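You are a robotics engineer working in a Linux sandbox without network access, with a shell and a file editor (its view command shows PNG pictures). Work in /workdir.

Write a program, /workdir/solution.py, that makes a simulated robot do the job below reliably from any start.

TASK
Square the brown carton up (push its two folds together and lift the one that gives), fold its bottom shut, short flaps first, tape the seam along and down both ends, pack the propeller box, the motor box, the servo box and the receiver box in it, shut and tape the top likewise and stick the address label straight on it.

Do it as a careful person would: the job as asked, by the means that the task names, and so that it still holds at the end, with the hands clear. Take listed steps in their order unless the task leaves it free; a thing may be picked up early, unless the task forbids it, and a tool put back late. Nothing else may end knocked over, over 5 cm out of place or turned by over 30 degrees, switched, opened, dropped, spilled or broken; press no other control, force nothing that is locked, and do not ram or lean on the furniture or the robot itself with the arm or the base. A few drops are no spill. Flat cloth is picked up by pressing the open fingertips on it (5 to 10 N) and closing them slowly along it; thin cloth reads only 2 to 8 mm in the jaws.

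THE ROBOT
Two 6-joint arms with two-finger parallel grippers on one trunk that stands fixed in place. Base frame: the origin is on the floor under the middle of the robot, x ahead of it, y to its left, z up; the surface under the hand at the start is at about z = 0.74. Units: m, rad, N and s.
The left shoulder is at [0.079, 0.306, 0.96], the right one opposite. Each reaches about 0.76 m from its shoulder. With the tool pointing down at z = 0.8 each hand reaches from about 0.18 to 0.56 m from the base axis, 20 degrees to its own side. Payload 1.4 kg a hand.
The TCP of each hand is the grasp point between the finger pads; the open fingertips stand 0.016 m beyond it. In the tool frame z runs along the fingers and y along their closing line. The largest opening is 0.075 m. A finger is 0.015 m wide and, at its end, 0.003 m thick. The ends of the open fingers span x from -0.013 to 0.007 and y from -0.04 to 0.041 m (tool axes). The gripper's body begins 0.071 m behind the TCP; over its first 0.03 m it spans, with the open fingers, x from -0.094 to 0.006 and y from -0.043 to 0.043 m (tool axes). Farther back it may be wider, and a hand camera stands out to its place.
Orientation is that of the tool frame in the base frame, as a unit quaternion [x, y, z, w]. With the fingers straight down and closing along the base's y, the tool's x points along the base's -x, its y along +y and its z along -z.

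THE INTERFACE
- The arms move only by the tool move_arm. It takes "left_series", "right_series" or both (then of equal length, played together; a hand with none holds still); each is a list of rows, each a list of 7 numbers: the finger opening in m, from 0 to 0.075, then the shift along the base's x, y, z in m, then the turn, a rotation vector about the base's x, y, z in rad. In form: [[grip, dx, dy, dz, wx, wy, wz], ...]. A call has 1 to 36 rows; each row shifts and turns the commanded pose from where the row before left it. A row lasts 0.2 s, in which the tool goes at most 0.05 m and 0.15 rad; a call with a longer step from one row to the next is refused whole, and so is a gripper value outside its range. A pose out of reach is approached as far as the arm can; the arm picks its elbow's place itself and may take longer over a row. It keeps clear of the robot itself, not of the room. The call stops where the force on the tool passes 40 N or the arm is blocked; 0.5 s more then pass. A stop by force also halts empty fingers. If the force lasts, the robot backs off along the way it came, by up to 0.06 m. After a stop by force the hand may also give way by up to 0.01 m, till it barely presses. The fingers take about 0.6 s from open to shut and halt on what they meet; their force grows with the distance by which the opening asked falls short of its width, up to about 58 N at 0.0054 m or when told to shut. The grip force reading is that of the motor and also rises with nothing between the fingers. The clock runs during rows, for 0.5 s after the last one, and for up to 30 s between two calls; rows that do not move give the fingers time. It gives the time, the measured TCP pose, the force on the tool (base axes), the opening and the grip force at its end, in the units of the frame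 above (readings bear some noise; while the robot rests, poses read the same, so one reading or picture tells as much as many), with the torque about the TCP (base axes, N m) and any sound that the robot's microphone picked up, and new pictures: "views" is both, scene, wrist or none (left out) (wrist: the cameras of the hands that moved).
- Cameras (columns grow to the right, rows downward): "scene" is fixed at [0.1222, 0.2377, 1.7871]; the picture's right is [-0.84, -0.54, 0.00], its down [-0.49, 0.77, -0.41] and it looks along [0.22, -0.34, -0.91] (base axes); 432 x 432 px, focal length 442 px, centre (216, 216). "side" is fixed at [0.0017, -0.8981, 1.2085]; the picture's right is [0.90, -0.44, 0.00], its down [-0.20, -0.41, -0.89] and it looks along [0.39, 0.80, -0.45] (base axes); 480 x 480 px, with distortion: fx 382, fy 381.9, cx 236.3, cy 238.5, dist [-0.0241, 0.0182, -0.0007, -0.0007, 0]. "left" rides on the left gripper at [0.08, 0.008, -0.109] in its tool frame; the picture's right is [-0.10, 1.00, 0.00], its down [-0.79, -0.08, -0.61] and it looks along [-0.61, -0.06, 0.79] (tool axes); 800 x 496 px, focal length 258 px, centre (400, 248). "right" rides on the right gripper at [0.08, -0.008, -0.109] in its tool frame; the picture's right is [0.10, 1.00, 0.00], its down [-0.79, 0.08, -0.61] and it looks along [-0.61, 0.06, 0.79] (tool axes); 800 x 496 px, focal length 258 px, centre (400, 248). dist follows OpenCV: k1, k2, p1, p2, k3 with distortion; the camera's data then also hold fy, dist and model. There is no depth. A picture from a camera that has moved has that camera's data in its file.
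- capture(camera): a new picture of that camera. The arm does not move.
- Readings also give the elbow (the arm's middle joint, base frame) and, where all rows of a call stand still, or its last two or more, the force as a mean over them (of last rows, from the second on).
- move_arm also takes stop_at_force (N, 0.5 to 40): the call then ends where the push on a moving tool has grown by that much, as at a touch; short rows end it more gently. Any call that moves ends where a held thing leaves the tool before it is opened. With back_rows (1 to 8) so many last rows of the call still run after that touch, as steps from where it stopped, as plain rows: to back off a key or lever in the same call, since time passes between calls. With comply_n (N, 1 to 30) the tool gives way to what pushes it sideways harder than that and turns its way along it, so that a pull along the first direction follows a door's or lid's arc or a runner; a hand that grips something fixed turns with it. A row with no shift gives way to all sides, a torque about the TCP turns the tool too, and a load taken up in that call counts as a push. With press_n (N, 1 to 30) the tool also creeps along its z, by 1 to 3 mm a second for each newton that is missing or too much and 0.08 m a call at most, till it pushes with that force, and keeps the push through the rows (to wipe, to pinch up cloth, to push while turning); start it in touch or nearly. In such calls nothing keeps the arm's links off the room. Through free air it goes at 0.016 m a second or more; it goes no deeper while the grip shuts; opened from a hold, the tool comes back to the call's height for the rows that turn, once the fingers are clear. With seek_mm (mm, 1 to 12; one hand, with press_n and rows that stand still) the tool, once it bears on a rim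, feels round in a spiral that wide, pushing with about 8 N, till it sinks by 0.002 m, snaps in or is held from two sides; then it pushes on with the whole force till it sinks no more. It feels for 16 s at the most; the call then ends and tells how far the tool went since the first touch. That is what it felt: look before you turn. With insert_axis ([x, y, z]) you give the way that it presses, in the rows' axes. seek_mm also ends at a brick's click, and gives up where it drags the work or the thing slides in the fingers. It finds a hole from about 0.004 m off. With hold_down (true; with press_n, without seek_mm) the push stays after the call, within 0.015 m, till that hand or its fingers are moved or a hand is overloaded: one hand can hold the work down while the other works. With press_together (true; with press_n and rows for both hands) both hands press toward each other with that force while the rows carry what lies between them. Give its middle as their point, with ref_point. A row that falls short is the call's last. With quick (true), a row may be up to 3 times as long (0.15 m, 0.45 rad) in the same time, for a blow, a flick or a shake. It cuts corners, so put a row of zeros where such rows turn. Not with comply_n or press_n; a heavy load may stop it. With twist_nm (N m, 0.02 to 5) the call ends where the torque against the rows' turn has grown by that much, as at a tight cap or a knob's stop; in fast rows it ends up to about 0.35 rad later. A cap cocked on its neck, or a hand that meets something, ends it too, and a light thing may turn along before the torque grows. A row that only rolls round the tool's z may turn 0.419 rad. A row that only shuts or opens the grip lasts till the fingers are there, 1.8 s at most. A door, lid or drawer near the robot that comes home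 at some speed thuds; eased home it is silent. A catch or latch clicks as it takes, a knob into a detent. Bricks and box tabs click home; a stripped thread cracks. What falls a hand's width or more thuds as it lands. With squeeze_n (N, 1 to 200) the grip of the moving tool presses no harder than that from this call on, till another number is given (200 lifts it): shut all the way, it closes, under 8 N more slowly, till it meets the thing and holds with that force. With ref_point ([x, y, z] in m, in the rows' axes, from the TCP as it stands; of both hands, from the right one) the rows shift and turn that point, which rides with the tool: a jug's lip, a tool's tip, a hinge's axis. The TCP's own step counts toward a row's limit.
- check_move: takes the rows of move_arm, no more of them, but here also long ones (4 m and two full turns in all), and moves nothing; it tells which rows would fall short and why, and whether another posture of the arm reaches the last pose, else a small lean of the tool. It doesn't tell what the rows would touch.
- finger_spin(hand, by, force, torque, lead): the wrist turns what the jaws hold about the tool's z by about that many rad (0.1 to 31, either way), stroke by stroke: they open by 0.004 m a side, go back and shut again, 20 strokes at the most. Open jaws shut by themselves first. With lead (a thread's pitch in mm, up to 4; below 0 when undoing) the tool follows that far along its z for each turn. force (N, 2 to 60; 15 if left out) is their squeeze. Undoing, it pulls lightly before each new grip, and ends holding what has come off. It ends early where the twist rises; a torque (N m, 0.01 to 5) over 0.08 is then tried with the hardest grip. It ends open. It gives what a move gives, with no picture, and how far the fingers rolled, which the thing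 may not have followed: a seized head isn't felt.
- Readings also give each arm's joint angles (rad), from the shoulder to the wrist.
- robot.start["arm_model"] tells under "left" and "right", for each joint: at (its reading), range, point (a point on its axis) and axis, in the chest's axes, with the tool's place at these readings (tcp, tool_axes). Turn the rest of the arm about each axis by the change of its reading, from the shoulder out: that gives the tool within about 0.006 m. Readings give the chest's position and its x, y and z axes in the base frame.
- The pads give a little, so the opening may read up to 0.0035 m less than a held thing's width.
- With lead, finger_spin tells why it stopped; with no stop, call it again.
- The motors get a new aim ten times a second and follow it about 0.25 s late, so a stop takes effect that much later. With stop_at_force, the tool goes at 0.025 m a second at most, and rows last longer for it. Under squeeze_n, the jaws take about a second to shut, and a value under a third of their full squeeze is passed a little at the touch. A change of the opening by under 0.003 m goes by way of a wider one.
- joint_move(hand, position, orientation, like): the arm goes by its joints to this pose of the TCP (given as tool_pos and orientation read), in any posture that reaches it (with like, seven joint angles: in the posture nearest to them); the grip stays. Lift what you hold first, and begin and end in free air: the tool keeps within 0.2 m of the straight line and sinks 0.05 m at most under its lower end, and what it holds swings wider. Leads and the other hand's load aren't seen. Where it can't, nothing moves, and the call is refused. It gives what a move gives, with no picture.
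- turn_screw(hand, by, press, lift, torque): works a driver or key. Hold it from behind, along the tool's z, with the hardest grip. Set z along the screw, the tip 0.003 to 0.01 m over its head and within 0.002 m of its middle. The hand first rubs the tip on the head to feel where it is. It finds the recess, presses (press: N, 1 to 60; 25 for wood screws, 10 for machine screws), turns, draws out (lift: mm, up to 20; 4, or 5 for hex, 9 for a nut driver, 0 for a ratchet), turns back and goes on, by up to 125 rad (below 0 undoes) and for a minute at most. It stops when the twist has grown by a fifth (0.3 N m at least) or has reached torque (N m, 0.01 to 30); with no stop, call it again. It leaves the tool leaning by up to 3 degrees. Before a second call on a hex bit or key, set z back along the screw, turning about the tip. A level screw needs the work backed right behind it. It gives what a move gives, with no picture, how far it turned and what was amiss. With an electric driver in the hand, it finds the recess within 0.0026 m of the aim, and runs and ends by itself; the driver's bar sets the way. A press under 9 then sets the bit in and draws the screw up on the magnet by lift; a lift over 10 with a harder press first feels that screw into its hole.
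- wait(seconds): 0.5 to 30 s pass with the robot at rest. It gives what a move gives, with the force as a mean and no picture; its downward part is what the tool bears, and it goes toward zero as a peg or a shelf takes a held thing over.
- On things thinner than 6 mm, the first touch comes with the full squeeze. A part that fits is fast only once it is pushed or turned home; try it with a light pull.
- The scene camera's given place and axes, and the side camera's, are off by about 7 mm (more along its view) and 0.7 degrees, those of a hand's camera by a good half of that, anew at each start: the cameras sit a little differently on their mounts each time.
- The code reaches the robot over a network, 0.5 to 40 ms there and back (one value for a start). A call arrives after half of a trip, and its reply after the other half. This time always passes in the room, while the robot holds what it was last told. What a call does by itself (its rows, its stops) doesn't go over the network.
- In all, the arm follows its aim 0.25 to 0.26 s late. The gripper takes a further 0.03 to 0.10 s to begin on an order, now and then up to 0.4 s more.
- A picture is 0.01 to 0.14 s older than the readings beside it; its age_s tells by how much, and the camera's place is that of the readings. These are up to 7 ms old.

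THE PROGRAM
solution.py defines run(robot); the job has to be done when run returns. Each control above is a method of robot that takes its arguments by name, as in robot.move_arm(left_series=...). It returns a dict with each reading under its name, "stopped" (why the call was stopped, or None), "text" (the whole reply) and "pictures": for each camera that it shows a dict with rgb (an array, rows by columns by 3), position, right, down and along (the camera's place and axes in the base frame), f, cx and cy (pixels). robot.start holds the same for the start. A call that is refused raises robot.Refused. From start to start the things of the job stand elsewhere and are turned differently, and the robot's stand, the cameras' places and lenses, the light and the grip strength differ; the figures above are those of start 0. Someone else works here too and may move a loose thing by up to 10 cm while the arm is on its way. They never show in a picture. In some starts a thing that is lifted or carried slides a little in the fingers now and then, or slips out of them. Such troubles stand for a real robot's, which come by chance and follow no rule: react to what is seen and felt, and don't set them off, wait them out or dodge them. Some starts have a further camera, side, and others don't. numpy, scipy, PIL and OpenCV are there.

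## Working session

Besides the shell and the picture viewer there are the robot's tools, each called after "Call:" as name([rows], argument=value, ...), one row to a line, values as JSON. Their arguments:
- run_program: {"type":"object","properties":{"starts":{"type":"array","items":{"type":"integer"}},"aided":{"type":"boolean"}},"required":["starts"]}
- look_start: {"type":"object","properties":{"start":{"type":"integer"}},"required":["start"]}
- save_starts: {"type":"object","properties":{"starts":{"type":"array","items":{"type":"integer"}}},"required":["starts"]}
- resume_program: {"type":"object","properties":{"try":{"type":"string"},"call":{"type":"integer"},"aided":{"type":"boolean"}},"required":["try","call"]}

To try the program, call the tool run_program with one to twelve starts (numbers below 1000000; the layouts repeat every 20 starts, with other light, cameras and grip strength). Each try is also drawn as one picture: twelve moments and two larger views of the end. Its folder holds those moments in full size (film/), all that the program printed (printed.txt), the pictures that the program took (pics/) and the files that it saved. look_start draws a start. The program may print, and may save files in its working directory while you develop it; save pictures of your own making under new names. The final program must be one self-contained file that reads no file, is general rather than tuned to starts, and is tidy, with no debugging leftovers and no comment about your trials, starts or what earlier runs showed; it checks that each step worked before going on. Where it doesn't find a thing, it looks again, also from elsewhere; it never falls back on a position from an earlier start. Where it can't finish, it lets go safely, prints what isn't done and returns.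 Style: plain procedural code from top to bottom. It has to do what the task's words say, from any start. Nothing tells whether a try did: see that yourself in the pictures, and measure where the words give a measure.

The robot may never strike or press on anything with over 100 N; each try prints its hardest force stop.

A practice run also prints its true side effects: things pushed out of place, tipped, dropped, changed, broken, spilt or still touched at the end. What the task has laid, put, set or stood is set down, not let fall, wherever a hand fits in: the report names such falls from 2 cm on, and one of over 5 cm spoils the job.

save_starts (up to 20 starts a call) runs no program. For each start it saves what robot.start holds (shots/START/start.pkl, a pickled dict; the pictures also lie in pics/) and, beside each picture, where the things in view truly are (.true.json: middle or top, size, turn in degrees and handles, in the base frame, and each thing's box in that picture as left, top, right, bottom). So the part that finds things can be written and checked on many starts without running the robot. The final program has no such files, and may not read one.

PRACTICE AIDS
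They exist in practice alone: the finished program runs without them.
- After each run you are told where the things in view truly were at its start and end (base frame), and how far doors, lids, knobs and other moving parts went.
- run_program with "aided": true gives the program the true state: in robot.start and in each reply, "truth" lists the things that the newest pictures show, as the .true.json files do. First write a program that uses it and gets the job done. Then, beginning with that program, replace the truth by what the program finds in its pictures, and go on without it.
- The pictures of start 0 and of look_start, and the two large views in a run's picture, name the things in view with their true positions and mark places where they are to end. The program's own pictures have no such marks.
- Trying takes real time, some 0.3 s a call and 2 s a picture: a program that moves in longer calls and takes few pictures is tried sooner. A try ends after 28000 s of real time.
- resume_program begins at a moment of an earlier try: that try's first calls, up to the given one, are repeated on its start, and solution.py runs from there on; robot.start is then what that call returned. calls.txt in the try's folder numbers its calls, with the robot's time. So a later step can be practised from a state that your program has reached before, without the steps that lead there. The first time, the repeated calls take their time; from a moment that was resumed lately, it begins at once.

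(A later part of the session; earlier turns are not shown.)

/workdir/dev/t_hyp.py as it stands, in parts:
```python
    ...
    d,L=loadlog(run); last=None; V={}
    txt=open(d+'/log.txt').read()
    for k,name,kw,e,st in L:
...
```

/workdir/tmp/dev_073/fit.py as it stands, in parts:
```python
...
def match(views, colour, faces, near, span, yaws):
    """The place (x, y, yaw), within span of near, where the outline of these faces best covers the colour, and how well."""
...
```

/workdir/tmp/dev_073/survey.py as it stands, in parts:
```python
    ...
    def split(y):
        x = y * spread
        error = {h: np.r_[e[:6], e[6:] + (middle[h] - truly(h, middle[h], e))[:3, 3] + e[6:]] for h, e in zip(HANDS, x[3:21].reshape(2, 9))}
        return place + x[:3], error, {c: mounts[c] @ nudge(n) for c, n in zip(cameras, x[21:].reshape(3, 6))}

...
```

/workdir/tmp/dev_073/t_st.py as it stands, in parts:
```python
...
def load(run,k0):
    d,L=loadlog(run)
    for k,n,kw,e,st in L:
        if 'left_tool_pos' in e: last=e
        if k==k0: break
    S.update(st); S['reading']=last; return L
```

View /workdir/tmp/m.png

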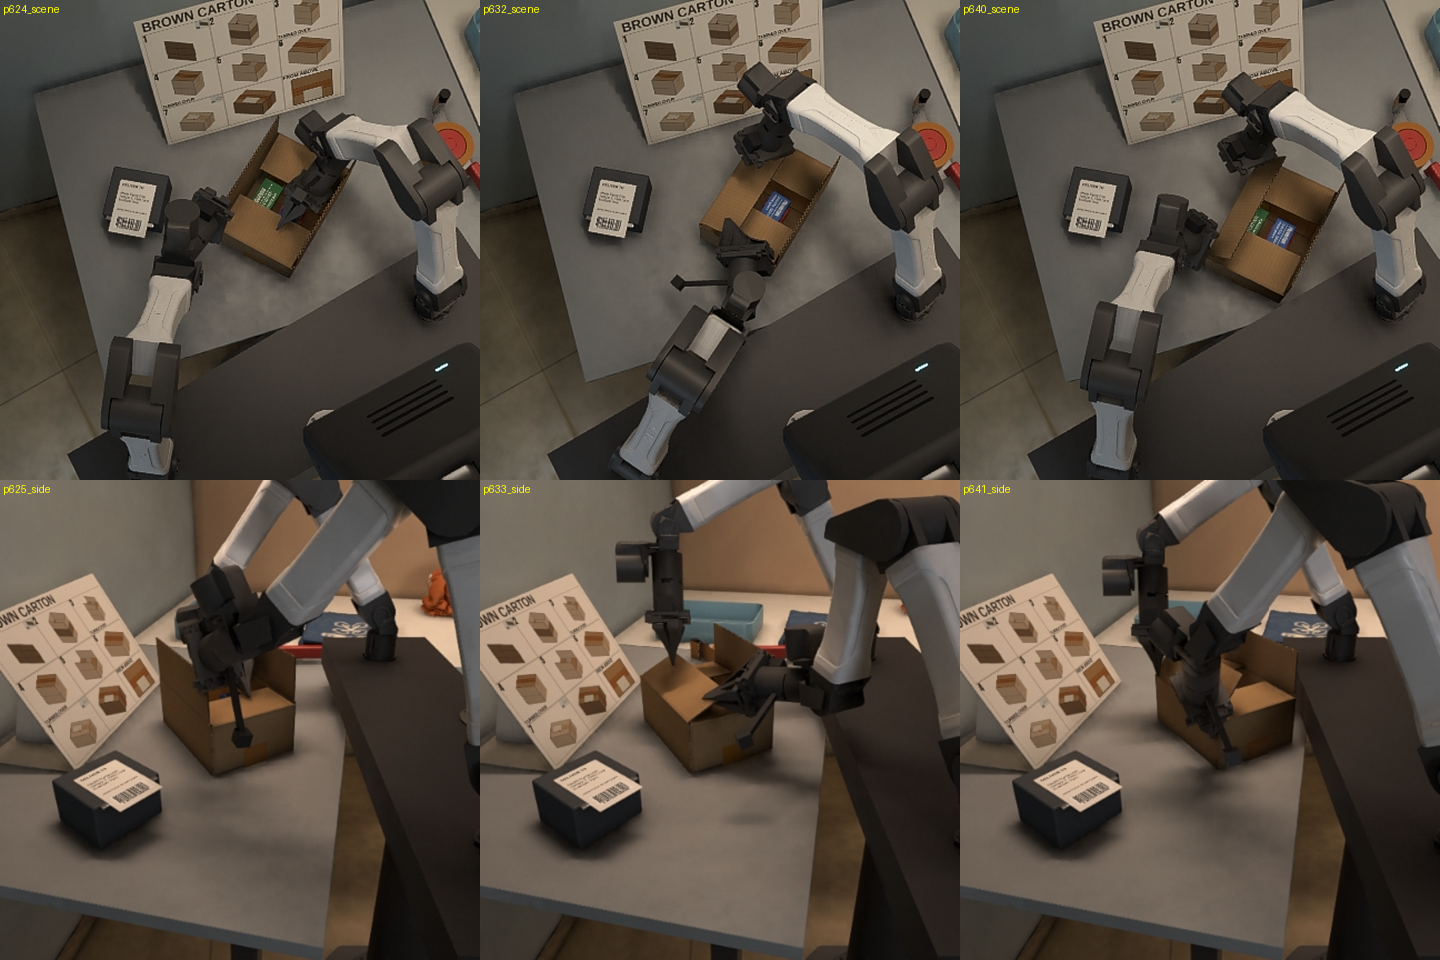

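```bash
cd /workdir/dev; grep -H -E "^Trouble|> moved" ../runs/0{69,71,73}_start*/log.txt | sed 's/..\/runs\///; s/\/log.txt//' | cut -c1-120 | uniq; python3 - <<'EOF'
import pickle,numpy as np
np.set_printoptions(precision=2,suppress=True,linewidth=200)
R=pickle.load(open('../tmp/h1.pkl','rb'))+pickle.load(open('../tmp/h2.pkl','rb'))
print(len(R))
import collections
by=collections.defaultdict(list)
for run,k,step,fits in R:
    x0,y0,s0,a0=fits[0]
    for j,(x,y,s,a) in enumerate(fits[1:]):
        if np.abs(y-y0)[3:].max()>0.3 or np.abs(y-y0)[:2].max()>0.01:
            d=(a0-a)*1e3
            by[(step,j)].append([s0-s,d[0,0],d[0,1]+d[0,2],d[1:,0].sum(),d[1:,1].sum()+d[1:,2].sum(),d[:,3].sum()])
for key in sorted(by):
    v=np.array(by[key]); print(key,len(v),'min',v.min(0),'med',np.median(v,0),'max',v.max(0))
EOF
```

```text
069_start1:Trouble: stopped in row 1 (right hand): the force on the tool passed its limit at 44 N (the readings are from
069_start1:Trouble: stopped in row 4 (right hand): the force on the tool passed its limit at 42 N (the readings are from
069_start1:Trouble: stopped in row 1 (right hand): the force on the tool passed its limit at 44 N (the readings are from
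069_start1:Trouble: stopped in row 12 (left hand): the force on the tool passed its limit at 48 N (the readings are from
069_start1:Trouble: stopped in row 1 (right hand): the force on the tool passed its limit at 48 N (the readings are from
069_start11:Trouble: there is no place to put the propeller box
069_start12:Trouble: the fold does not give
069_start12:Trouble: stopped in row 1 (right hand): the held thing left the tool; the commanded pose is now the measured
069_start12:Trouble: the gun is not found
069_start14:Trouble: stopped in row 3 (right hand): the force on the tool passed its limit at 55 N (the readings are fro
069_start14:Trouble: the right hand cannot reach that far
069_start14:Trouble: an arm fell short
069_start16:Trouble: the pictures of the flat carton do not agree
069_start16:Trouble: stopped in row 3 (left hand): the force on the tool passed its limit at 43 N (the readings are from
069_start16:Trouble: an arm fell short
069_start16:Trouble: the long flaps do not lie over the short ones
069_start16:Trouble: the right hand finds no free way
069_start3:Trouble: stopped in row 4 (right hand): the force on the tool passed its limit at 47 N (the readings are from
069_start3:Trouble: the fold does not give
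069_start3:Trouble: the right hand cannot reach that far
069_start9:Trouble: stopped in row 1 (right hand): the force on the tool passed its limit at 40 N (the readings are from
069_start9:Trouble: the propeller box is never where it was
071_start62:Trouble: the fold does not give
071_start62:Trouble: the gun has slipped out
071_start63:Trouble: stopped in row 4 (right hand): the force on the tool passed its limit at 53 N (the readings are fro
071_start63:Trouble: stopped in row 4 (right hand): the force on the tool passed its limit at 49 N (the readings are fro
071_start63:Trouble: stopped in row 4 (right hand): the force on the tool passed its limit at 50 N (the readings are fro
071_start63:Trouble: stopped in row 4 (right hand): the force on the tool passed its limit at 45 N (the readings are fro
071_start63:Trouble: stopped in row 4 (right hand): the force on the tool passed its limit at 48 N (the readings are fro
071_start64:Trouble: there is no place to put the gun
071_start75:Trouble: stopped in row 28 (right hand): the held thing left the tool; the commanded pose is now the measure
071_start75:Trouble: there is no place to put the gun
071_start76:Trouble: the pictures of the flat carton do not agree
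073_start80:Trouble: an arm fell short
073_start80:Trouble: the fold does not give
073_start80:Trouble: an arm fell short
073_start80:Trouble: the fold does not give
073_start88:Trouble: a short flap still stands up
073_start88:Trouble: the carton has moved
073_start97:Trouble: no whole strip covers the seam and both ends
073_start98:Trouble: the long flaps do not lie over the short ones
073_start98:Trouble: the left hand finds no free way
230
(1, 0) 25 min [  0.17  -6.08 -49.95   8.59 -54.32 -38.27] med [  0.5    3.19 -23.75  31.32 -27.47 -17.56] max [ 0.64 31.34  0.63 54.93  1.01 31.39]
(1, 1) 21 min [  0.49   3.61 -40.61  24.16 -53.72 -44.9 ] med [  0.63   7.79 -24.48  44.06 -37.24 -28.44] max [  0.79  31.96 -15.7   66.04   1.92  57.71]
(1, 2) 21 min [  0.43   7.7  -39.21  57.01 -60.33  -7.25] med [  0.65  14.23 -20.03  72.02 -32.89  16.06] max [ 0.78 40.04 -9.58 90.85 -4.55 77.98]
(2, 0) 26 min [  0.32  -1.14 -63.56  15.97 -81.   -84.09] med [  0.59   8.83 -35.27  33.14 -53.32 -50.46] max [  0.79  18.39 -12.89  68.87  -5.26  12.44]
(3, 0) 21 min [  0.12   4.07 -12.84  -5.29 -17.69 -32.87] med [  0.19  10.16  -7.58  -1.76  -8.38 -15.45] max [ 0.26 22.02 -0.13  1.42 -2.25 13.32]
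(4, 0) 21 min [  0.22   3.67  -9.6   -2.5  -31.05 -35.85] med [  0.31   7.78  -5.59  -0.41 -24.01 -29.56] max [  0.42  10.2    0.14   3.14  -2.   -13.78]
(5, 0) 18 min [-0.04  0.5  -1.88 -1.18 -6.01 -8.55] med [ 0.08  1.55 -0.74 -0.22 -2.61 -3.59] max [ 0.13  3.23  1.93  0.58 -0.65 -1.53]
(6, 0) 38 min [  0.11   0.43 -20.57  -2.31 -55.45 -24.53] med [  0.66  10.54 -12.13  21.07 -26.01  -7.66] max [ 0.81 21.42 -2.69 33.94 -1.18 14.71]
(8, 0) 19 min [ -0.07  -1.99 -10.13  -2.63 -21.33 -23.62] med [  0.08  -0.    -6.12  -1.34 -12.67 -17.91] max [ 0.13  0.22  0.22 -0.35 -7.7  -9.39]
(9, 0) 18 min [  0.08  -0.05  -6.91  -0.64 -10.13 -11.42] med [ 0.15  0.73 -0.11  1.17 -4.08 -3.04] max [ 0.24  1.43  0.42  3.27 -2.32  0.39]
(9, 1) 18 min [  0.02  -1.31  -6.89  -1.31 -10.39 -13.36] med [ 0.08  0.52 -0.19 -0.07 -4.58 -4.22] max [ 0.16  0.78  1.29  1.42  0.78 -1.1 ]
(9, 2) 18 min [  0.18  -0.07 -15.51  -3.23 -49.36 -35.19] med [  0.26   0.92  -2.68   0.97 -24.79 -24.82] max [  0.32   9.92   0.11  17.37 -18.25 -19.53]
(10, 0) 14 min [-0.03 -0.44 -2.43 -1.07 -5.57 -5.68] med [ 0.01 -0.04 -0.8  -0.22 -4.03 -4.31] max [ 0.08  0.03  0.02  0.1  -0.69 -3.32]
```

```bash
cd /workdir/dev; python3 - <<'EOF'
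import glob,re,numpy as np
for f in sorted(glob.glob('../runs/0[67][0-9]_start*/log.txt')):
    last={}; n=0
    for l in open(f):
        m=re.match(r'#(\d+)',l)
        if m: n=int(m[1])
        m=re.match(r'  > shut (\D+) ',l)
        if m: last.pop(m[1],None)
        m=re.match(r'  > spot (\D+) \[([^\]]+)\] (\S+) (\S+)',l)
        if m and float(m[4])>0.55:
            p=np.array(m[2].split(),float)
            if m[1] in last and np.linalg.norm(p[:2]-last[m[1]][1][:2])>0.02: print(f[8:-8],m[1],last[m[1]],n,p)
            last[m[1]]=(n,p)
EOF
./G 073_start97 | sed -n '/MARK 10/,/MARK 11/p' | grep -v rip | cut -c1-170
```

```text
582== MARK 10 tape the top: call 582 t=1109 wall 1619 cpu 283
585  > spot gun [ 0.288 -0.605 -0.013] 0.66 0.89 [0.002 0.002 0.005] | err [ 2. -5.] -1 z 0.029 age 0
589  > shut gun 0.0218
604  > show tape starts mid 0.393 -0.153 0.052 yaw -62 tilt 90 BT=90 FT=90 LT=90 LW=88 RB=90 RT=90
630  > show tape down mid 0.402 -0.166 0.052 yaw -59 tilt 90 BT=90 FT=90 LT=90 LW=88 RT=90
#634 t=1199 roll<tape_off R e=-3,3,-0 a=2 F=1,3,-4 g=22.0  !['snap']
658  > carton 0.405 -0.176 yaw 30.4 sh 3 up [90 90 90 90] lo [90 90 90 90]  share 0.84 | TRUE mid 0.405 -0.172 0.052 yaw -59 tilt 90 BT=90 FT=90 LT=90 LW=88 RT=90
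658  > taped [0. 0. 1.] 1.0
658  > taped [-0.505  0.863  0.   ] 0.625
661  > taped [-0.505  0.863  0.   ] 0.625
663  > show trouble mid 0.405 -0.172 0.052 yaw -59 tilt 90 BT=90 FT=90 LT=90 RT=90
680  > carton 0.405 -0.175 yaw 30.4 sh 3 up [90 90 90 90] lo [90 90 90 90]  share 0.82 | TRUE mid 0.405 -0.172 0.052 yaw -59 tilt 90 BT=90 FT=90 LT=90 LW=88 RT=90
687  > carton 0.405 -0.175 yaw 30.5 sh 3 up [90 90 90 90] lo [90 90 90 90]  share 0.82 | TRUE mid 0.405 -0.172 0.052 yaw -59 tilt 90 BT=90 FT=90 LT=90 LW=88 RT=90
687  > taped [0. 0. 1.] 1.0
687  > taped [-0.508  0.861  0.   ] 0.625
690  > taped [-0.508  0.861  0.   ] 0.625
693  > spot gun [ 0.29  -0.604 -0.02 ] 0.69 0.91 [0.002 0.002 0.005] | err [ 3. -5.] -0 z 0.029 age 0
696  > shut gun 0.0215
711  > show tape starts mid 0.408 -0.177 0.052 yaw -59 tilt 90 BT=90 FT=90 LT=90 LW=88 RT=90
736  > show tape down mid 0.408 -0.177 0.052 yaw -59 tilt 90 BT=90 FT=90 LT=90 LW=88 RT=90
#741 t=1393 roll<tape_off R e=-2,-0,-9 a=1 F=1,-0,-6 g=21.5  !['snap']
763  > carton 0.413 -0.189 yaw 29.6 sh 3 up [90 90 90 90] lo [90 90 90 90]  share 0.82 | TRUE mid 0.413 -0.185 0.052 yaw -60 tilt 90 BT=90 FT=90 LT=90 LW=88 RT=90
763  > taped [0. 0. 1.] 1.0
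763  > taped [-0.494  0.87   0.   ] 1.0
763  > taped [ 0.494 -0.87  -0.   ] None
766  > taped [ 0.494 -0.87  -0.   ] 1.0
767== MARK 11 stick the label on: call 767 t=1452 wall 2151 cpu 309
```

```bash
cd /workdir/dev; ./G 073_start97 612 636 | cut -c1-150; echo; ./G 073_start99 | grep -n "MARK 10"; ./G 073_start99 | grep "tape down"; python3 mont.py 073_start97 3 520 629:100,100,332,332 630 661
```

```text
#612 t=1157 roll<tape_on R e=8,1,25 a=5 F=2,-1,5 g=21.8  !['rip, rip']
  > roll (-0.07, 0.10800000000000001, 0, 82, 9) [-0.002 -0.068  0.117] [0.004 0.    0.   ]
#613 t=1158 roll<tape_on R e=9,1,27 a=6 F=2,-1,5 g=21.8  !['rip']
  > roll (-0.04, 0.10800000000000001, 0, 80, 9) [-0.002 -0.042  0.117] [0.005 0.    0.   ]
#614 t=1160 let_up<tape_on L e=-2,-3,2 a=1 F=1,-0,-2 g=59.6 
#615 t=1164 travel<park L e=-2,0,0 a=1 F=1,1,0 g=59.6 
#616 t=1167 roll<tape_off R e=4,1,17 a=3 F=0,-1,3 g=21.8  !['rip, rip, rip']
  > roll (0.02, 0.10800000000000001, 0, 60, 9) [-0.003  0.015  0.116] [0.007 0.    0.   ]
#617 t=1171 roll<tape_off R e=-0,-6,-0 a=5 F=1,-4,3 g=21.8  !['rip, rip']
  > roll (0.08, 0.10800000000000001, 0, 36, 8) [0.001 0.081 0.114] [0.006 0.    0.   ]
#618 t=1175 travel<hover L e=-7,2,2 a=1 F=-4,2,-1 g=0.0 
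#619 t=1176 settle<hover L e=-5,0,3 a=1 F=-4,2,-1 g=0.0 
#620 t=1176 settle<hover L e=-4,-0,4 a=1 F=0,-0,2 g=0.0 
#621 t=1180 press_down<tape_off L e=3,-29,36 a=11 F=3,-1,20 g=0.0 
#622 t=1181 roll<tape_off R e=-0,-3,3 a=4 F=-0,-4,2 g=21.8  !['rip']
  > roll (0.095, 0.10800000000000001, 0, 36, 8) [0.005 0.101 0.114] [ 0.003 -0.001  0.   ]
#623 t=1182 roll<tape_off R e=-0,-2,3 a=3 F=0,-3,1 g=21.8 
  > roll (0.11549999999999999, 0.10800000000000001, 0, 36, 7, -0.002) [0.003 0.122 0.114] [ 0.001 -0.001  0.   ]
#624 t=1183 roll<tape_off R e=-1,1,-1 a=1 F=-1,-2,-4 g=21.8 
  > roll (0.1235, 0.10800000000000001, 0, 36, 7, -0.002) [0.003 0.142 0.103] [-0.    -0.001  0.   ]
#625 t=1184 roll<tape_off R e=-4,4,3 a=2 F=-5,1,3 g=21.8  !['rip']
  > roll (0.1235, np.float64(0.07800321808337426), 90, 36, 0, 0.004) [0.002 0.138 0.093] [-0.001  0.     0.   ]
#626 t=1186 roll<tape_off R e=-9,38,18 a=15 F=-10,12,10 g=21.8 
  > roll (0.1235, np.float64(0.07400321808337428), 90, 36, 8) [0.01  0.129 0.093] [-0.007  0.    -0.015]
#627 t=1187 roll<tape_off R e=-6,37,17 a=12 F=-5,11,9 g=21.8 
  > roll (0.1235, np.float64(0.06200321808337427), 90, 36, 8) [0.005 0.117 0.092] [-0.01   0.    -0.015]
#628 t=1188 roll<tape_off R e=-8,40,18 a=11 F=-8,13,12 g=21.8 
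  > roll (0.1235, np.float64(0.050003218083374275), 90, 36, 8) [0.003 0.115 0.09 ] [-0.012  0.    -0.015]
  > show tape down mid 0.402 -0.166 0.052 yaw -59 tilt 90 BT=90 FT=90 LT=90 LW=88 RT=90
#631 t=1190 roll<tape_off R e=-2,11,15 a=10 F=-3,6,10 g=22.1 
  > roll (0.1235, np.float64(0.050003218083374275), 90, 36, 0, 0.004) [0.002 0.123 0.085] [-0.013  0.    -0.015]
#632 t=1192 let_up<tape_off L e=0,-0,-0 a=1 F=-0,-0,-2 g=0.0 
#633 t=1195 travel<park L e=2,-1,1 a=1 F=2,0,1 g=0.0 
#634 t=1199 roll<tape_off R e=-3,3,-0 a=2 F=1,3,-4 g=22.0  !['snap']
  > roll (0.1235, np.float64(0.050003218083374275), 90, 66, 1) [-0.007  0.132  0.045] [-0.009  0.    -0.015]
#635 t=1201 roll<tape_off R e=-1,0,-4 a=1 F=0,1,-6 g=22.0 
  > roll (0.1235, 0.168, 90, 70, 0, 0.06) [-0.003  0.197  0.161] [-0.007  0.    -0.015]
#636 t=1212 travel<hover R e=-10,-1,-1 a=3 F=-0,0,-4 g=22.0 

94:595== MARK 10 tape the top: call 595 t=1121 wall 1393 cpu 174
255  > show tape down mid 0.392 -0.157 0.136 yaw -53 tilt 90 BB=90 FB=90 LB=91 LW=88 RB=90
645  > show tape down mid 0.397 -0.176 0.052 yaw -60 tilt 90 BB=90 BT=90 FB=90 FT=90 LT=90 LW=88 RT=90
(1560, 520)
```

View /workdir/tmp/m.png

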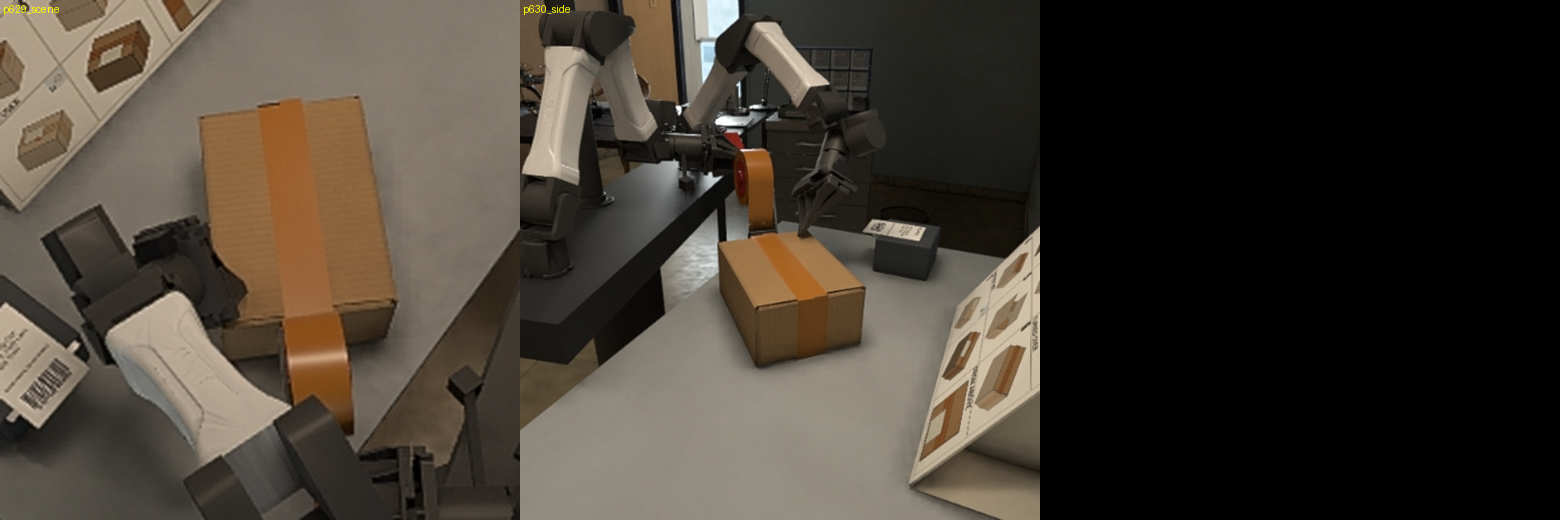

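```bash
cd /workdir/dev; wc -l *.py | tail -40; cat see.py
```

```text
    28 t_hold2.py
    21 t_hold3.py
    26 t_hyp.py
    13 t_lab.py
    18 t_lay.py
    14 t_leaf.py
    14 t_leaf2.py
    16 t_leaf3.py
    14 t_log.py
    22 t_long.py
    28 t_map.py
    13 t_pack.py
    13 t_piv.py
    24 t_pose.py
    29 t_pose2.py
    21 t_pose3.py
    14 t_pose4.py
    20 t_prop.py
    19 t_see.py
    23 t_short.py
    18 t_short2.py
     9 t_st.py
    15 t_sv.py
    17 t_sv2.py
    24 t_tab.py
    23 t_tape.py
    11 t_tint.py
    14 t_top.py
    27 t_tum.py
    21 t_tum2.py
    11 t_vp.py
    35 t_work.py
    15 t_x.py
    17 t_y.py
    11 t_y2.py
    12 t_z.py
   155 tape.py
    39 tt.py
    82 wrap.py
  3930 total
from survey import *

BOXES = {"propeller box": ("yellow", (0.14, 0.036, 0.034)), "motor box": ("red", (0.052, 0.052, 0.04)),
         "servo box": ("blue", (0.066, 0.042, 0.036)), "receiver box": ("green", (0.072, 0.044, 0.026))}
ROLL, ROLLER, HANDLE = np.array([0.033, 0.0096, 0]), np.array([0.138, -0.0525, 0]), -0.0178
GUN_HEIGHT, LABEL_HEIGHT = 0.029, 0.075
END = LONG / 2 + BOARD
SIDES = (-X, X, Y, -Y)


def box_corners(size):
    return np.multiply(size, (-0.5, -0.5, 0)), np.multiply(size, (0.5, 0.5, 1))


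def box_faces(lo, hi):
    return cuboid(lo, hi)[[[0, 1, 3, 2], [4, 5, 7, 6], [0, 1, 5, 4], [2, 3, 7, 6], [0, 2, 6, 4], [1, 3, 7, 5]]]


def gun_faces():
    """The red parts of the gun, its handle and hub. x runs along the handle toward the roll, z up from the lying gun's middle."""
    hub = ROLL + 0.025 * Z
    rim = [hub + rot(Z, a) @ (0.0357 * X) for a in range(0, 361, 15)]
    return np.vstack([box_faces((-0.1535, HANDLE - 0.0098, -0.013), (-0.026, HANDLE + 0.0098, 0.013)), [[hub, *rim[k:k + 3]] for k in range(0, 24, 2)]])


def label_faces():
    """The label round its middle. x runs away from the tab that stands out of the feeder."""
    return np.array([[[-0.057, -0.038, 0], [0.057, -0.038, 0], [0.057, 0.038, 0], [-0.057, 0.038, 0]]])


def faces_of(name, size):
    """The coloured faces of a thing that lies at the origin."""
    if name in BOXES:
        return box_faces(*box_corners(size))
    return gun_faces() + GUN_HEIGHT * Z if name == "gun" else label_faces() + LABEL_HEIGHT * Z


def colour_of(name):
    return BOXES[name][0] if name in BOXES else "red" if name == "gun" else "white"


def thing_blocks(name, T, size=None):
    """What a thing takes up when it lies on the table at T."""
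    if name in BOXES:
        return [block(T, *box_corners(size))]
    if name == "label":
        return [block(T, (-0.034, -0.06, 0), (0.088, 0.06, LABEL_HEIGHT)), block(T, (-0.057, -0.038, LABEL_HEIGHT - 0.002), (0, 0.038, LABEL_HEIGHT))]
    return [block(T, (-0.022, -0.045, 0), (0.087, 0.064, 0.058)), block(T, (0.06, -0.066, 0), (0.153, 0, 0.056)),
            block(T, (-0.154, HANDLE - 0.011, 0), (-0.02, HANDLE + 0.011, 0.046))]


def note(name, T, size=None):
    S["things"][name] = T, size
    S["world"][name] = thing_blocks(name, T, size)


def spot(name, views, near, span):
    """Look for a thing on the table in these views, within span of near. Notes it and tells whether it is there."""
    if name in BOXES:
        a, b, c = BOXES[name][1]
        sizes = sorted({(a, b, c), (a, c, b), (b, c, a)}, key=lambda size: size != S["things"].get(name, (None, (a, b, c)))[1])
        shapes = [(size, range(-45, 45, 15) if size[0] == size[1] else range(-90, 90, 15)) for size in sizes if size[2] < 0.08]
    else:
        shapes = [(None, range(-180, 180, 10) if name == "gun" else range(-80, 81, 10))]
    alike = corners_of(S["world"].get({"motor box": "gun", "gun": "motor box"}.get(name), []))
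    views = [dict(view, hidden=view["hidden"] | paint(view, alike, 3)) for view in views]
    colour, found = colour_of(name), []
    for size, yaws in shapes:
        faces, yaws = faces_of(name, size), np.radians(yaws) + near[2]
        place, score = match(views, colour, faces, match(views, colour, faces, near, span, yaws)[0], 0.03, yaws)
        place, share, doubt = fit_shape(views, colour, lambda x: apply(frame(*x), faces), place, [0.02, 0.02, 0.3])
        DBG[0]("spot", name, place, score, share, doubt)
        if score > 0.35 and share > 0.55 and (doubt < (0.004, 0.004, 0.08)).all():
            found.append((share - 0.15 * bool(found), frame(*place), size))
        if share > 0.7:
            break
    if found:
        note(name, *max(found, key=lambda f: f[0])[1:])
    return bool(found)


def vantage(hand, target, distance, elsewhere=0, facing=Z):
    """A pose from which the hand's camera sees the target, which faces that way."""
    chance, clear, home = np.random.default_rng(elsewhere), gauge(hand), joints(hand, parking(hand))[0]
    now, best = (aimed(hand) @ S["mount"][hand])[:3, 3], (-np.inf, parking(hand))
    for azimuth, slope, roll, down, far in chance.uniform([0, 20, 0, 14, 0.85], [360, 60, 360, 28, 1.25], (400, 5)):
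        d = rot(Z, azimuth) @ rot(Y, slope) @ Z * distance * far
        if unit(d) @ facing > 0.5 and np.linalg.norm(target + d - now) > 0.12 * bool(elsewhere):
            T = pose(target + d, aim(-d, Z) @ rot(Z, roll) @ rot(X, -down)) @ inv(S["mount"][hand])
            q, room = joints(hand, T)
            if room > 0.15:
                score = min(clear(*balls(hand, q, OPEN)).min(), 0.06) - 0.006 * np.linalg.norm(q - home)
                best = max(best, (score, T), key=lambda b: b[0])
    return best[1]


def find(names, near):
    """Look for these things round a place, and again from elsewhere and farther off till they are found."""
    for k, side in enumerate((0, 0, 0.2, -0.2, 0.45, -0.45)):
        target = np.array([near[0], np.clip(near[1] + side, -0.6, 0.4), TABLE])
        hand = HANDS[int(target[1] < -0.08)]
        travel(hand, vantage(hand, target, 0.3 + 0.02 * k, k))
        views = [look(hand)]
        park(hand)
        views.insert(0, look("scene"))
        names = [name for name in names if not spot(name, views, np.r_[target[:2], 0], 0.3)]
        if not names:
            return views
    raise Trouble(f"the {names[0]} is not found")


def table_edges(views):
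    """The table's near, left and right edge, as rows (nx, ny, offset)."""
    cells = level_grid(S["carton"], 0.75, TABLE)
    seen_as = sum(table_map(view, "table", cells) for view in views)
    near = clearance(world_without("table", "stand", "leaflet"))(cells.reshape(-1, 3)).reshape(seen_as.shape)
    parts = cv2.connectedComponents(cv2.morphologyEx(((seen_as > 0.3) | (near < 0.01)).astype(np.uint8), cv2.MORPH_OPEN, np.ones((5, 5))))[1]
    votes = np.where((parts == parts[len(parts) // 2, len(parts) // 2]) | (near < 0.02), 1, -0.6)
    shown = (seen_as != 0) & (clear_of_stand(cells[..., None, :]) > 0.01)
    cells, votes = cells[shown] - frame(*S["carton"][:3])[:3, 3], votes[shown]

    def edge(n, along, least, most, beyond):
        band = (cells @ n > beyond) & (cells @ along > least) & (cells @ along < most)
        strips = np.bincount((cells[band] @ n / CELL).astype(int), votes[band])
        k = np.cumsum(strips).argmax() + 1
        return min(strips[k - 3:k].sum(), -2 * strips[k:k + 3].sum()), *n[:2], -k * CELL - n[:2] @ S["carton"][:2]

    fits = [np.array([edge(-x, y, -0.4, 0.4, 0), edge(y, x, -0.15, 0.4, 0.3), edge(-y, x, -0.15, 0.4, 0.3)])
            for x, y, _ in (rot(Z, yaw).T for yaw in range(-35, 36))]
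    return max(fits, key=lambda fit: fit[:, 0].sum())[:, 1:]


def carton_faces(x):
    """The carton's walls and flaps. x holds its place, its shear, the angles of its upper and its lower flaps, and whether it lies.

    The flaps come in the order near, far, left, right. A lying carton has its upper flaps away from the robot."""
    faces, lying = [], round(x[12])
    for n, upper, lower in zip(SIDES, x[4:8], x[8:12]):
        middle, edge = n * (WIDE / 2 + BOARD, END, 0), np.abs(n[[1, 0, 2]]) * (WIDE / 2 + BOARD, END, 0)
        faces.append([middle + s * edge + z * HIGH / 2 * Z for s, z in ((-1, -1), (1, -1), (1, 1), (-1, 1))])
        for s, angle in ((1, upper), (-1, lower)):
            over = BOARD * np.sin(angle) ** 2 * abs(n[0])
            root, out = middle + s * (HIGH / 2 + over) * Z, (FLAP + over) * (s * np.cos(angle) * Z - np.sin(angle) * n)
            faces.append([root - 0.96 * edge, root + 0.96 * edge, root + 0.96 * edge + out, root - 0.96 * edge + out])
    faces = np.array(faces) @ np.array([[np.cos(x[3]), np.sin(x[3]), 0], Y, Z]) * (1, 1 - 0.026 * np.sin(x[3]) ** 2, 1)
    middle = WIDE / 2 * np.cos(x[3]) + BOARD if lying else rim_height(x) - HIGH / 2
    return apply(frame(*x[:3]) @ pose(middle * Z, rot(Y, 90 * lying)), faces)


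def rim_height(x):
    return HIGH + (BOARD if x[8] > 0.8 else FLAP)


def carton_frame():
    """The carton's frame on the table, and the height of its upper hinges when it stands."""
    return frame(*S["carton"][:3]), rim_height(S["carton"])


def shear():
    return np.degrees(S["carton"][3])


def flaps():
    return np.degrees(S["carton"][4:8])


def lying():
    return S["carton"][12] > 0.5


def expect(place=None, shear=None, upper=None, lower=None, lying=None):
    """Change what is believed of the carton (angles in degrees), and what it takes up."""
    x = S["carton"] = S["carton"].copy()
    for part, value, scale in ((x[:3], place, 1), (x[3:4], shear, DEGREE), (x[4:8], upper, DEGREE), (x[8:12], lower, DEGREE), (x[12:], lying, 1)):
        part[:] = part if value is None else np.multiply(value, scale)
    S["guesses"].insert(0, x)
    S["world"]["carton"] = [block(pose(q.mean(0), aim(np.cross(q[1] - q[0], q[3] - q[0]), q[1] - q[0])), -half, half)
                            for q in carton_faces(x) for half in [np.r_[np.linalg.norm(q[[1, 3]] - q[0], axis=1), BOARD] / 2]]


def fit_carton(views, x, search):
    """Fit the carton to these views, beginning at x or, with search, at the place round it that suits the first view best."""
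    shut = np.abs(x[4:12] - np.pi / 2) < 0.02
    spread = np.r_[0.03, 0.03, 0.2, (0.3 if shut.any() else 10) * DEGREE, np.where(shut, 0.1, [12] * 4 + [2] * 4) * DEGREE, 0.001]
    if search:
        faces = carton_faces(np.r_[0, 0, 0, x[3:]]) - TABLE * Z
        x = np.r_[match(views[:1], "brown", faces, x[:3], 0.18, x[2] + np.radians(np.arange(-42, 43, 6)))[0], x[3:]]
    return fit_shape(views, "brown", carton_faces, x, spread)


def check_things(views):
    """Look for the things that are no longer where they were noted."""
    scene = views[0]
    hidden = scene["hidden"] | paint(scene, carton_faces(S["carton"]), 3)
    for name in ("gun", *BOXES):
        if name in S["world"]:
            T, size = S["things"][name]
            shown = paint(scene, apply(T, faces_of(name, size))) > hidden
            like = tint(scene, colour_of(name))[..., 1][shown]
            if len(like) > 100 and like.mean() < 0.4:
                DBG[0]("moved", name, like.mean())
                if not spot(name, views, place_of(T), 0.15):
                    del S["world"][name]


def see_carton():
    """Measure the carton from three sides, and tell which of the states expected of it since the last look it is in. Gives the views."""
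    for k in range(3):
        for hand in HANDS:
            travel(hand, vantage(hand, np.r_[S["carton"][:2], TABLE + 0.08], 0.38, k))
        views, best = [look(hand) for hand in HANDS], (None, 0)
        park(*HANDS)
        views.insert(0, look("scene"))
        for search in (False, True):
            for x in S["guesses"]:
                if best[1] < 0.85 - 0.1 * search:
                    fit = fit_carton(views, x, search)
                    DBG[0]("guess", x, *fit)
                    best = fit if fit[1] > best[1] + 0.06 else best
        DBG[0]("carton", *best)
        if best[1] > 0.5 - 0.075 * k:
            S["carton"], S["guesses"] = best[0], []
            expect()
            check_things(views)
            return views
    raise Trouble("the carton is not found as it should be")


def check_unmoved():
    """Make sure that no bare table shows where the carton should be."""
    view = look("scene")
    inside = cv2.erode(paint(view, carton_faces(S["carton"])), np.ones((5, 5))) > view["hidden"]
    bare = cv2.morphologyEx((inside & (tint(view, "table")[..., 1] > 0.5)).astype(np.uint8), cv2.MORPH_OPEN, np.ones((3, 3))).sum()
    DBG[0]("bare", bare)
    require(bare < 80, "the carton has moved")
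```

```bash
cd /workdir/dev; cat fit.py; cat t_hyp.py
```

```text
from body import *

LONG, WIDE, HIGH, BOARD, FLAP = 0.24, 0.17, 0.101, 0.0035, 0.085
CELL = 0.005
# Each colour's hue and its leeway in degrees, its least saturation, and the mix of red, green and blue that sets it off.
COLOURS = {"red": (6, 22, 0.35, (1, -1, 0)), "yellow": (80, 12, 0.6, (0, 1, -1)), "green": (140, 22, 0.2, (-1.5, 1.5, 0)),
           "blue": (238, 20, 0.2, (-1.5, 0, 1.5))}


def ramp(x, a, b):
    return np.clip((x - a) / (b - a), 0, 1).astype(np.float32)


def table_grey(view):
    """The table's colour in this picture."""
    spots = np.array([[x, y, TABLE] for x in np.arange(0.22, 0.62, 0.01) for y in np.arange(-0.5, 0.2, 0.01)])
    px = project(view, spots[(spots - view["T"][:3, 3]) @ view["T"][:3, 2] > 0.03])
    c = sample(view["smooth"], px[((px > 0) & (px < np.array(view["rgb"].shape[1::-1]) - 1)).all(1)]) + 1
    c = c[(c[:, 1] > 0.8 * np.median(c[:, 1])) & (np.abs(np.log(c[:, 0] * c[:, 2] / c[:, 1] ** 2)) < 0.2) & (np.log(c[:, 0] / c[:, 2]) > -0.1)]
    warm = np.log(c[:, 0] / c[:, 2])
    return np.median(c[warm < np.percentile(warm, 10) + 0.15], 0)


def tint(view, colour):
    """Two layers: how far each pixel differs from the table toward this colour, and how like the colour it is."""
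    if colour not in view:
        lin = (view["smooth"] / view["grey"]).astype(np.float32)
        u, w = np.moveaxis(-np.diff(np.log(lin + 0.03)), -1, 0)
        strength, light = np.hypot(u, w), lin[..., 1]
        if colour == "brown":
            level = lin[..., 0] - lin[..., 2]
            like = ramp(u, 0.08, 0.16) * ramp(w, 0.08, 0.18) * ramp(w - u, -0.25, -0.1) * ramp(w - 2 * u, 0.45, 0.25) * ramp(level, 0.06, 0.11)
        elif colour == "redness":
            level, like = u, (u + 3) / 4
        elif colour == "white":
            level, like = light - 0.6, ramp(light, 1.05, 1.3) * ramp(strength, 0.2, 0.12)
        elif colour == "table":
            level, like = light, ramp(light, 0.55, 0.7) * ramp(light, 1.4, 1.25) * ramp(strength, 0.11, 0.07)
        else:
            hue, leeway, least, mix = COLOURS[colour]
            level = lin @ np.float32(mix)
            like = ramp(np.abs((np.degrees(np.arctan2(w, u)) - hue + 180) % 360 - 180), 1.5 * leeway, leeway) * ramp(strength, 0.8 * least, 1.2 * least)
        view[colour] = np.dstack([level, like])
    return view[colour]


def rim_samples(view, T, faces, hidden, step=7):
    """Points on the outline of these quadrilaterals as seen from T: face, corner, and part of the way to the next."""
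    scale = 3
    px = project(view, faces, T)
    front = (((faces - T[:3, 3]) @ T[:3, 2]) > 0.01).all(1)
    h, w = hidden.shape
    cover = np.zeros((h * scale, w * scale), np.uint8)
    for face, quad, whole in zip(faces, px, front):
        if not whole:
            fine = np.linspace(face, np.roll(face, -1, 0), 30).reshape(-1, 3)
            quad = project(view, fine[(fine - T[:3, 3]) @ T[:3, 2] > 0.01], T)
        if len(quad) > 2:
            cv2.fillConvexPoly(cover, cv2.convexHull(((quad + 0.5) * scale).astype(np.int32)), 1)
    picks = []
    for i, face in enumerate(faces):
        for k in range(4):
            n = int(np.clip(np.linalg.norm(px[i, k] - px[i, (k + 1) % 4]) / step, 2, 60))
            picks += [(i, k, t) for t in (np.arange(n) + 0.5) / n]
    picks = np.array(picks)
    i, k = picks[:, 0].astype(int), picks[:, 1].astype(int)
    P = rim_points(faces, picks)
    p = project(view, P, T)
    along = project(view, P + 1e-3 * (faces[i, (k + 1) % 4] - faces[i, k]), T) - p
    normal = along[:, ::-1] * [1, -1] / (np.linalg.norm(along, axis=1, keepdims=True) + 1e-12)
    inward = project(view, P + 1e-2 * (faces[i].mean(1) - P), T) - p
    normal *= np.where((normal * inward).sum(1) > 0, -1, 1)[:, None]
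    ok = ((P - T[:3, 3]) @ T[:3, 2] > 0.02) & ((p > 3) & (p < [w - 4, h - 4])).all(1)
    ok &= sample(cover, (p + 1.5 * normal + 0.5) * scale) == 0
    ok &= sample(cover, (p - 2 * normal + 0.5) * scale) == 1
    ok &= sample(hidden, p) == 0
    return picks[ok], p[ok], normal[ok]


def rim_points(faces, picks):
    i, k, t = picks[:, 0].astype(int), picks[:, 1].astype(int), picks[:, 2:]
    return faces[i, k] * (1 - t) + faces[i, (k + 1) % 4] * t


def find_rim(image, hidden, p, normal, reach):
    """Where, along each normal, the thing ends. image holds a colour contrast and how like the thing each pixel is."""
    d = np.arange(-reach - 3, reach + 3.01, 0.5)
    px = p[:, None] + d[:, None] * normal[:, None]
    level, like = np.moveaxis(sample(image, px), -1, 0)
    blind = (sample(hidden, px) > 0) | ((px < 1) | (px > np.array(hidden.shape[::-1]) - 2)).any(-1)
    n = len(d) - 12
    inside = sum(level[:, j:j + n] for j in (1, 2, 3, 4)) / 4
    outside = sum(level[:, j:j + n] for j in (8, 9, 10, 11)) / 4
    score = (inside - outside) / (np.abs(inside) + 0.1) * like[:, 2:2 + n] * ~(blind[:, :n] | blind[:, 12:])
    best = (score * np.exp(-0.5 * (d[6:-6] / reach) ** 2)).argmax(1)
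    rows = np.arange(len(p))[:, None]
    near = best[:, None] + np.arange(2, 11)
    slope = np.maximum(level[rows, near - 1] - level[rows, near + 1], 0) ** 2 + 1e-9
    return (slope * d[near]).sum(1) / slope.sum(1), ramp(score[rows[:, 0], best], 0.2, 0.45)


def fit_outline(scene, x, spread, views, reaches, colour):
    """Fit x so that the faces of scene(x) = (faces, camera poses) have the outline that the views show.

    Returns x, its covariance, and for each view the rim points expected and those found where expected."""
    start, x, spread = np.array(x, float), np.array(x, float), np.array(spread, float)
    for reach in reaches:
        faces, cameras = scene(x)
        found = []
        for view, T in zip(views, cameras):
            picks, p, normal = rim_samples(view, T, faces, view["hidden"])
            shift, weight = find_rim(tint(view, colour), view["hidden"], p, normal, reach) if len(p) else (np.zeros(0),) * 2
            found.append((picks, p + shift[:, None] * normal, normal, weight))

        def misses(x):
            faces, cameras = scene(x)
            return [((project(v, rim_points(faces, f[0]), T) - f[1]) * f[2]).sum(1) for v, T, f in zip(views, cameras, found)]

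        weight = np.concatenate([f[3] for f in found])
        now = np.concatenate(misses(x))
        J = np.column_stack([(np.concatenate(misses(x + 1e-3 * e)) - now) / 1e-3 for e in np.diag(spread)])
        step = np.zeros(len(x))
        for scale in (reach / 2, reach / 3, reach / 4, reach / 4):
            w = weight / (1 + ((now + J @ step) / scale) ** 2) ** 2 / max(1, reach / 4) ** 2
            H = J.T @ (w[:, None] * J) + np.eye(len(x))
            step = -np.linalg.solve(H, J.T @ (w * now) + (x - start) / spread)
        x = x + step * spread
    tally = np.array([(len(m), ((np.abs(m) < 1.5) & (f[3] > 0.3)).sum()) for m, f in zip(misses(x), found)])
    return x, np.linalg.inv(H) * np.outer(spread, spread), tally


def table_map(view, colour, cells):
    """How like this colour the picture is at these places, from -1 to 1, and 0 where it does not show them."""
    px = project(view, cells)
    known = ((cells - view["T"][:3, 3]) @ view["T"][:3, 2] > 0.03) & ((px > 1) & (px < np.array(view["rgb"].shape[1::-1]) - 2)).all(-1)
    return (2 * sample(tint(view, colour)[..., 1], px) - 1) * (known & (sample(view["hidden"], px) == 0))


def level_grid(middle, span, height):
    x, y = np.meshgrid(*[c + np.arange(-span, span, CELL) for c in middle[:2]], indexing="ij")
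    return np.dstack([x, y, np.full(x.shape, height)])


def match(views, colour, faces, near, span, yaws):
    """The place (x, y, yaw), within span of near, where the outline of these faces best covers the colour, and how well."""
    size = np.linalg.norm(faces[..., :2], axis=-1).max()
    half, band = int(size / CELL) + 14, min(0.025, 0.4 * size) / CELL
    cells = level_grid(near, span + half * CELL, TABLE + faces[..., 2].max())
    votes = [table_map(view, colour, cells) for view in views]
    allowed = (np.linalg.norm(cells[..., :2] - near[:2], axis=-1) < span) & (np.abs(cells[..., :2] - (0.42, -0.1)) < (0.36, 0.68)).all(-1)
    best = (-np.inf,)
    for yaw in yaws:
        points, score, shown = apply(frame(*near[:2], yaw), faces), 0, 0
        for view, vote in zip(views, votes):
            eye, cover = view["T"][:3, 3], np.zeros((2 * half + 1,) * 2, np.uint8)
            shadow = eye + (points - eye) * (cells[0, 0, 2] - eye[2]) / (points[..., 2:] - eye[2])
            for quad in (shadow[..., 1::-1] - near[1::-1]) / CELL + half:
                cv2.fillConvexPoly(cover, cv2.convexHull((16 * quad).astype(np.int32)), 1, shift=4)
            inside, outside = (cv2.distanceTransform(m, cv2.DIST_L2, 3) for m in (cover, 1 - cover))
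            kernel, ring = np.where(inside > band, 0.3, cover), (outside > 0) & (outside <= band)
            kernel = (kernel / kernel.sum() - ring / ring.sum()).astype(np.float32) / 2
            score = score + cv2.filter2D(vote, -1, kernel, borderType=cv2.BORDER_CONSTANT)
            shown = shown + cv2.filter2D(np.abs(vote), -1, np.abs(kernel), borderType=cv2.BORDER_CONSTANT)
        score = np.where(allowed, score / np.maximum(shown, 1) ** 0.5, -1)
        k = np.unravel_index(score.argmax(), score.shape)
        if score[k] > best[0]:
            best = (score[k], np.array([*cells[k][:2], yaw]))
    return best[::-1]


def fit_shape(views, colour, shape, x, spread):
    """Fit x so that the faces shape(x) have the outline that the views show, each camera being a little off.

    Returns x, the share of the outline in view that is found there, and how far x may be off."""
    n = len(x)
    slack = [[0.002] * 3 + [0.005] * 3 if view["camera"] in HANDS else [0.001] * 3 + [0.0005] * 3 for view in views]

    def scene(y):
        return shape(y[:n]), [view["T"] @ nudge(d) for view, d in zip(views, y[n:].reshape(-1, 6))]

    y, C, tally = fit_outline(scene, np.r_[x, np.zeros(6 * len(views))], np.r_[spread, np.ravel(slack)], views, (12, 8, 6, 4, 3, 2, 2), colour)
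    return y[:n], tally[:, 1].sum() / (tally[:, 0].sum() + 2), np.sqrt(np.diag(C))[:n]


def nudge(x):
    return pose(x[:3], turn(x[3:6]))
import sys,pickle,glob,os
from data import *
from main import *
np.set_printoptions(precision=3,suppress=True,linewidth=200)
def areas(V,y):
    out=[]
    for v in V:
        m=paint(v,carton_faces(y))>v['hidden']; s=(np.linalg.norm(v['T'][:3,3]-frame(*y[:3],TABLE+0.08)[:3,3])/v['f'])**2
        out.append([s*tint(v,c)[...,1][m].sum() for c in('brown','table','white')]+[s*m.sum()])
    return np.array(out)
res=[]
for run in sys.argv[2:]:
    d,L=loadlog(run); last=None; V={}
    txt=open(d+'/log.txt').read()
    for k,name,kw,e,st in L:
        if 'left_tool_pos' in e: last=e
        if name=='capture' and f"#{k} pic {kw['camera']} see_carton" in txt:
            c=kw['camera']; S.update(st); S['reading']=last
            V[c]=seen(c,dict(e['pictures'][c],rgb=cv2.imread(f'{d}/p{k:03d}_{c}.png')[...,::-1].copy()))
            if c=='scene' and len(S['guesses'])>1:
                views=[V['scene'],V['left'],V['right']]; G=[]
                for x in S['guesses']:
                    if not any(np.abs(x-g).max()<0.02 for g in G): G.append(x)
                fits=[fit_carton(views,x,False) for x in G]
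                res.append((run,k,st.get('step'),[(x,y,sh,areas(views,y)) for x,(y,sh,_) in zip(G,fits)]))
pickle.dump(res,open(sys.argv[1],'wb'))
```

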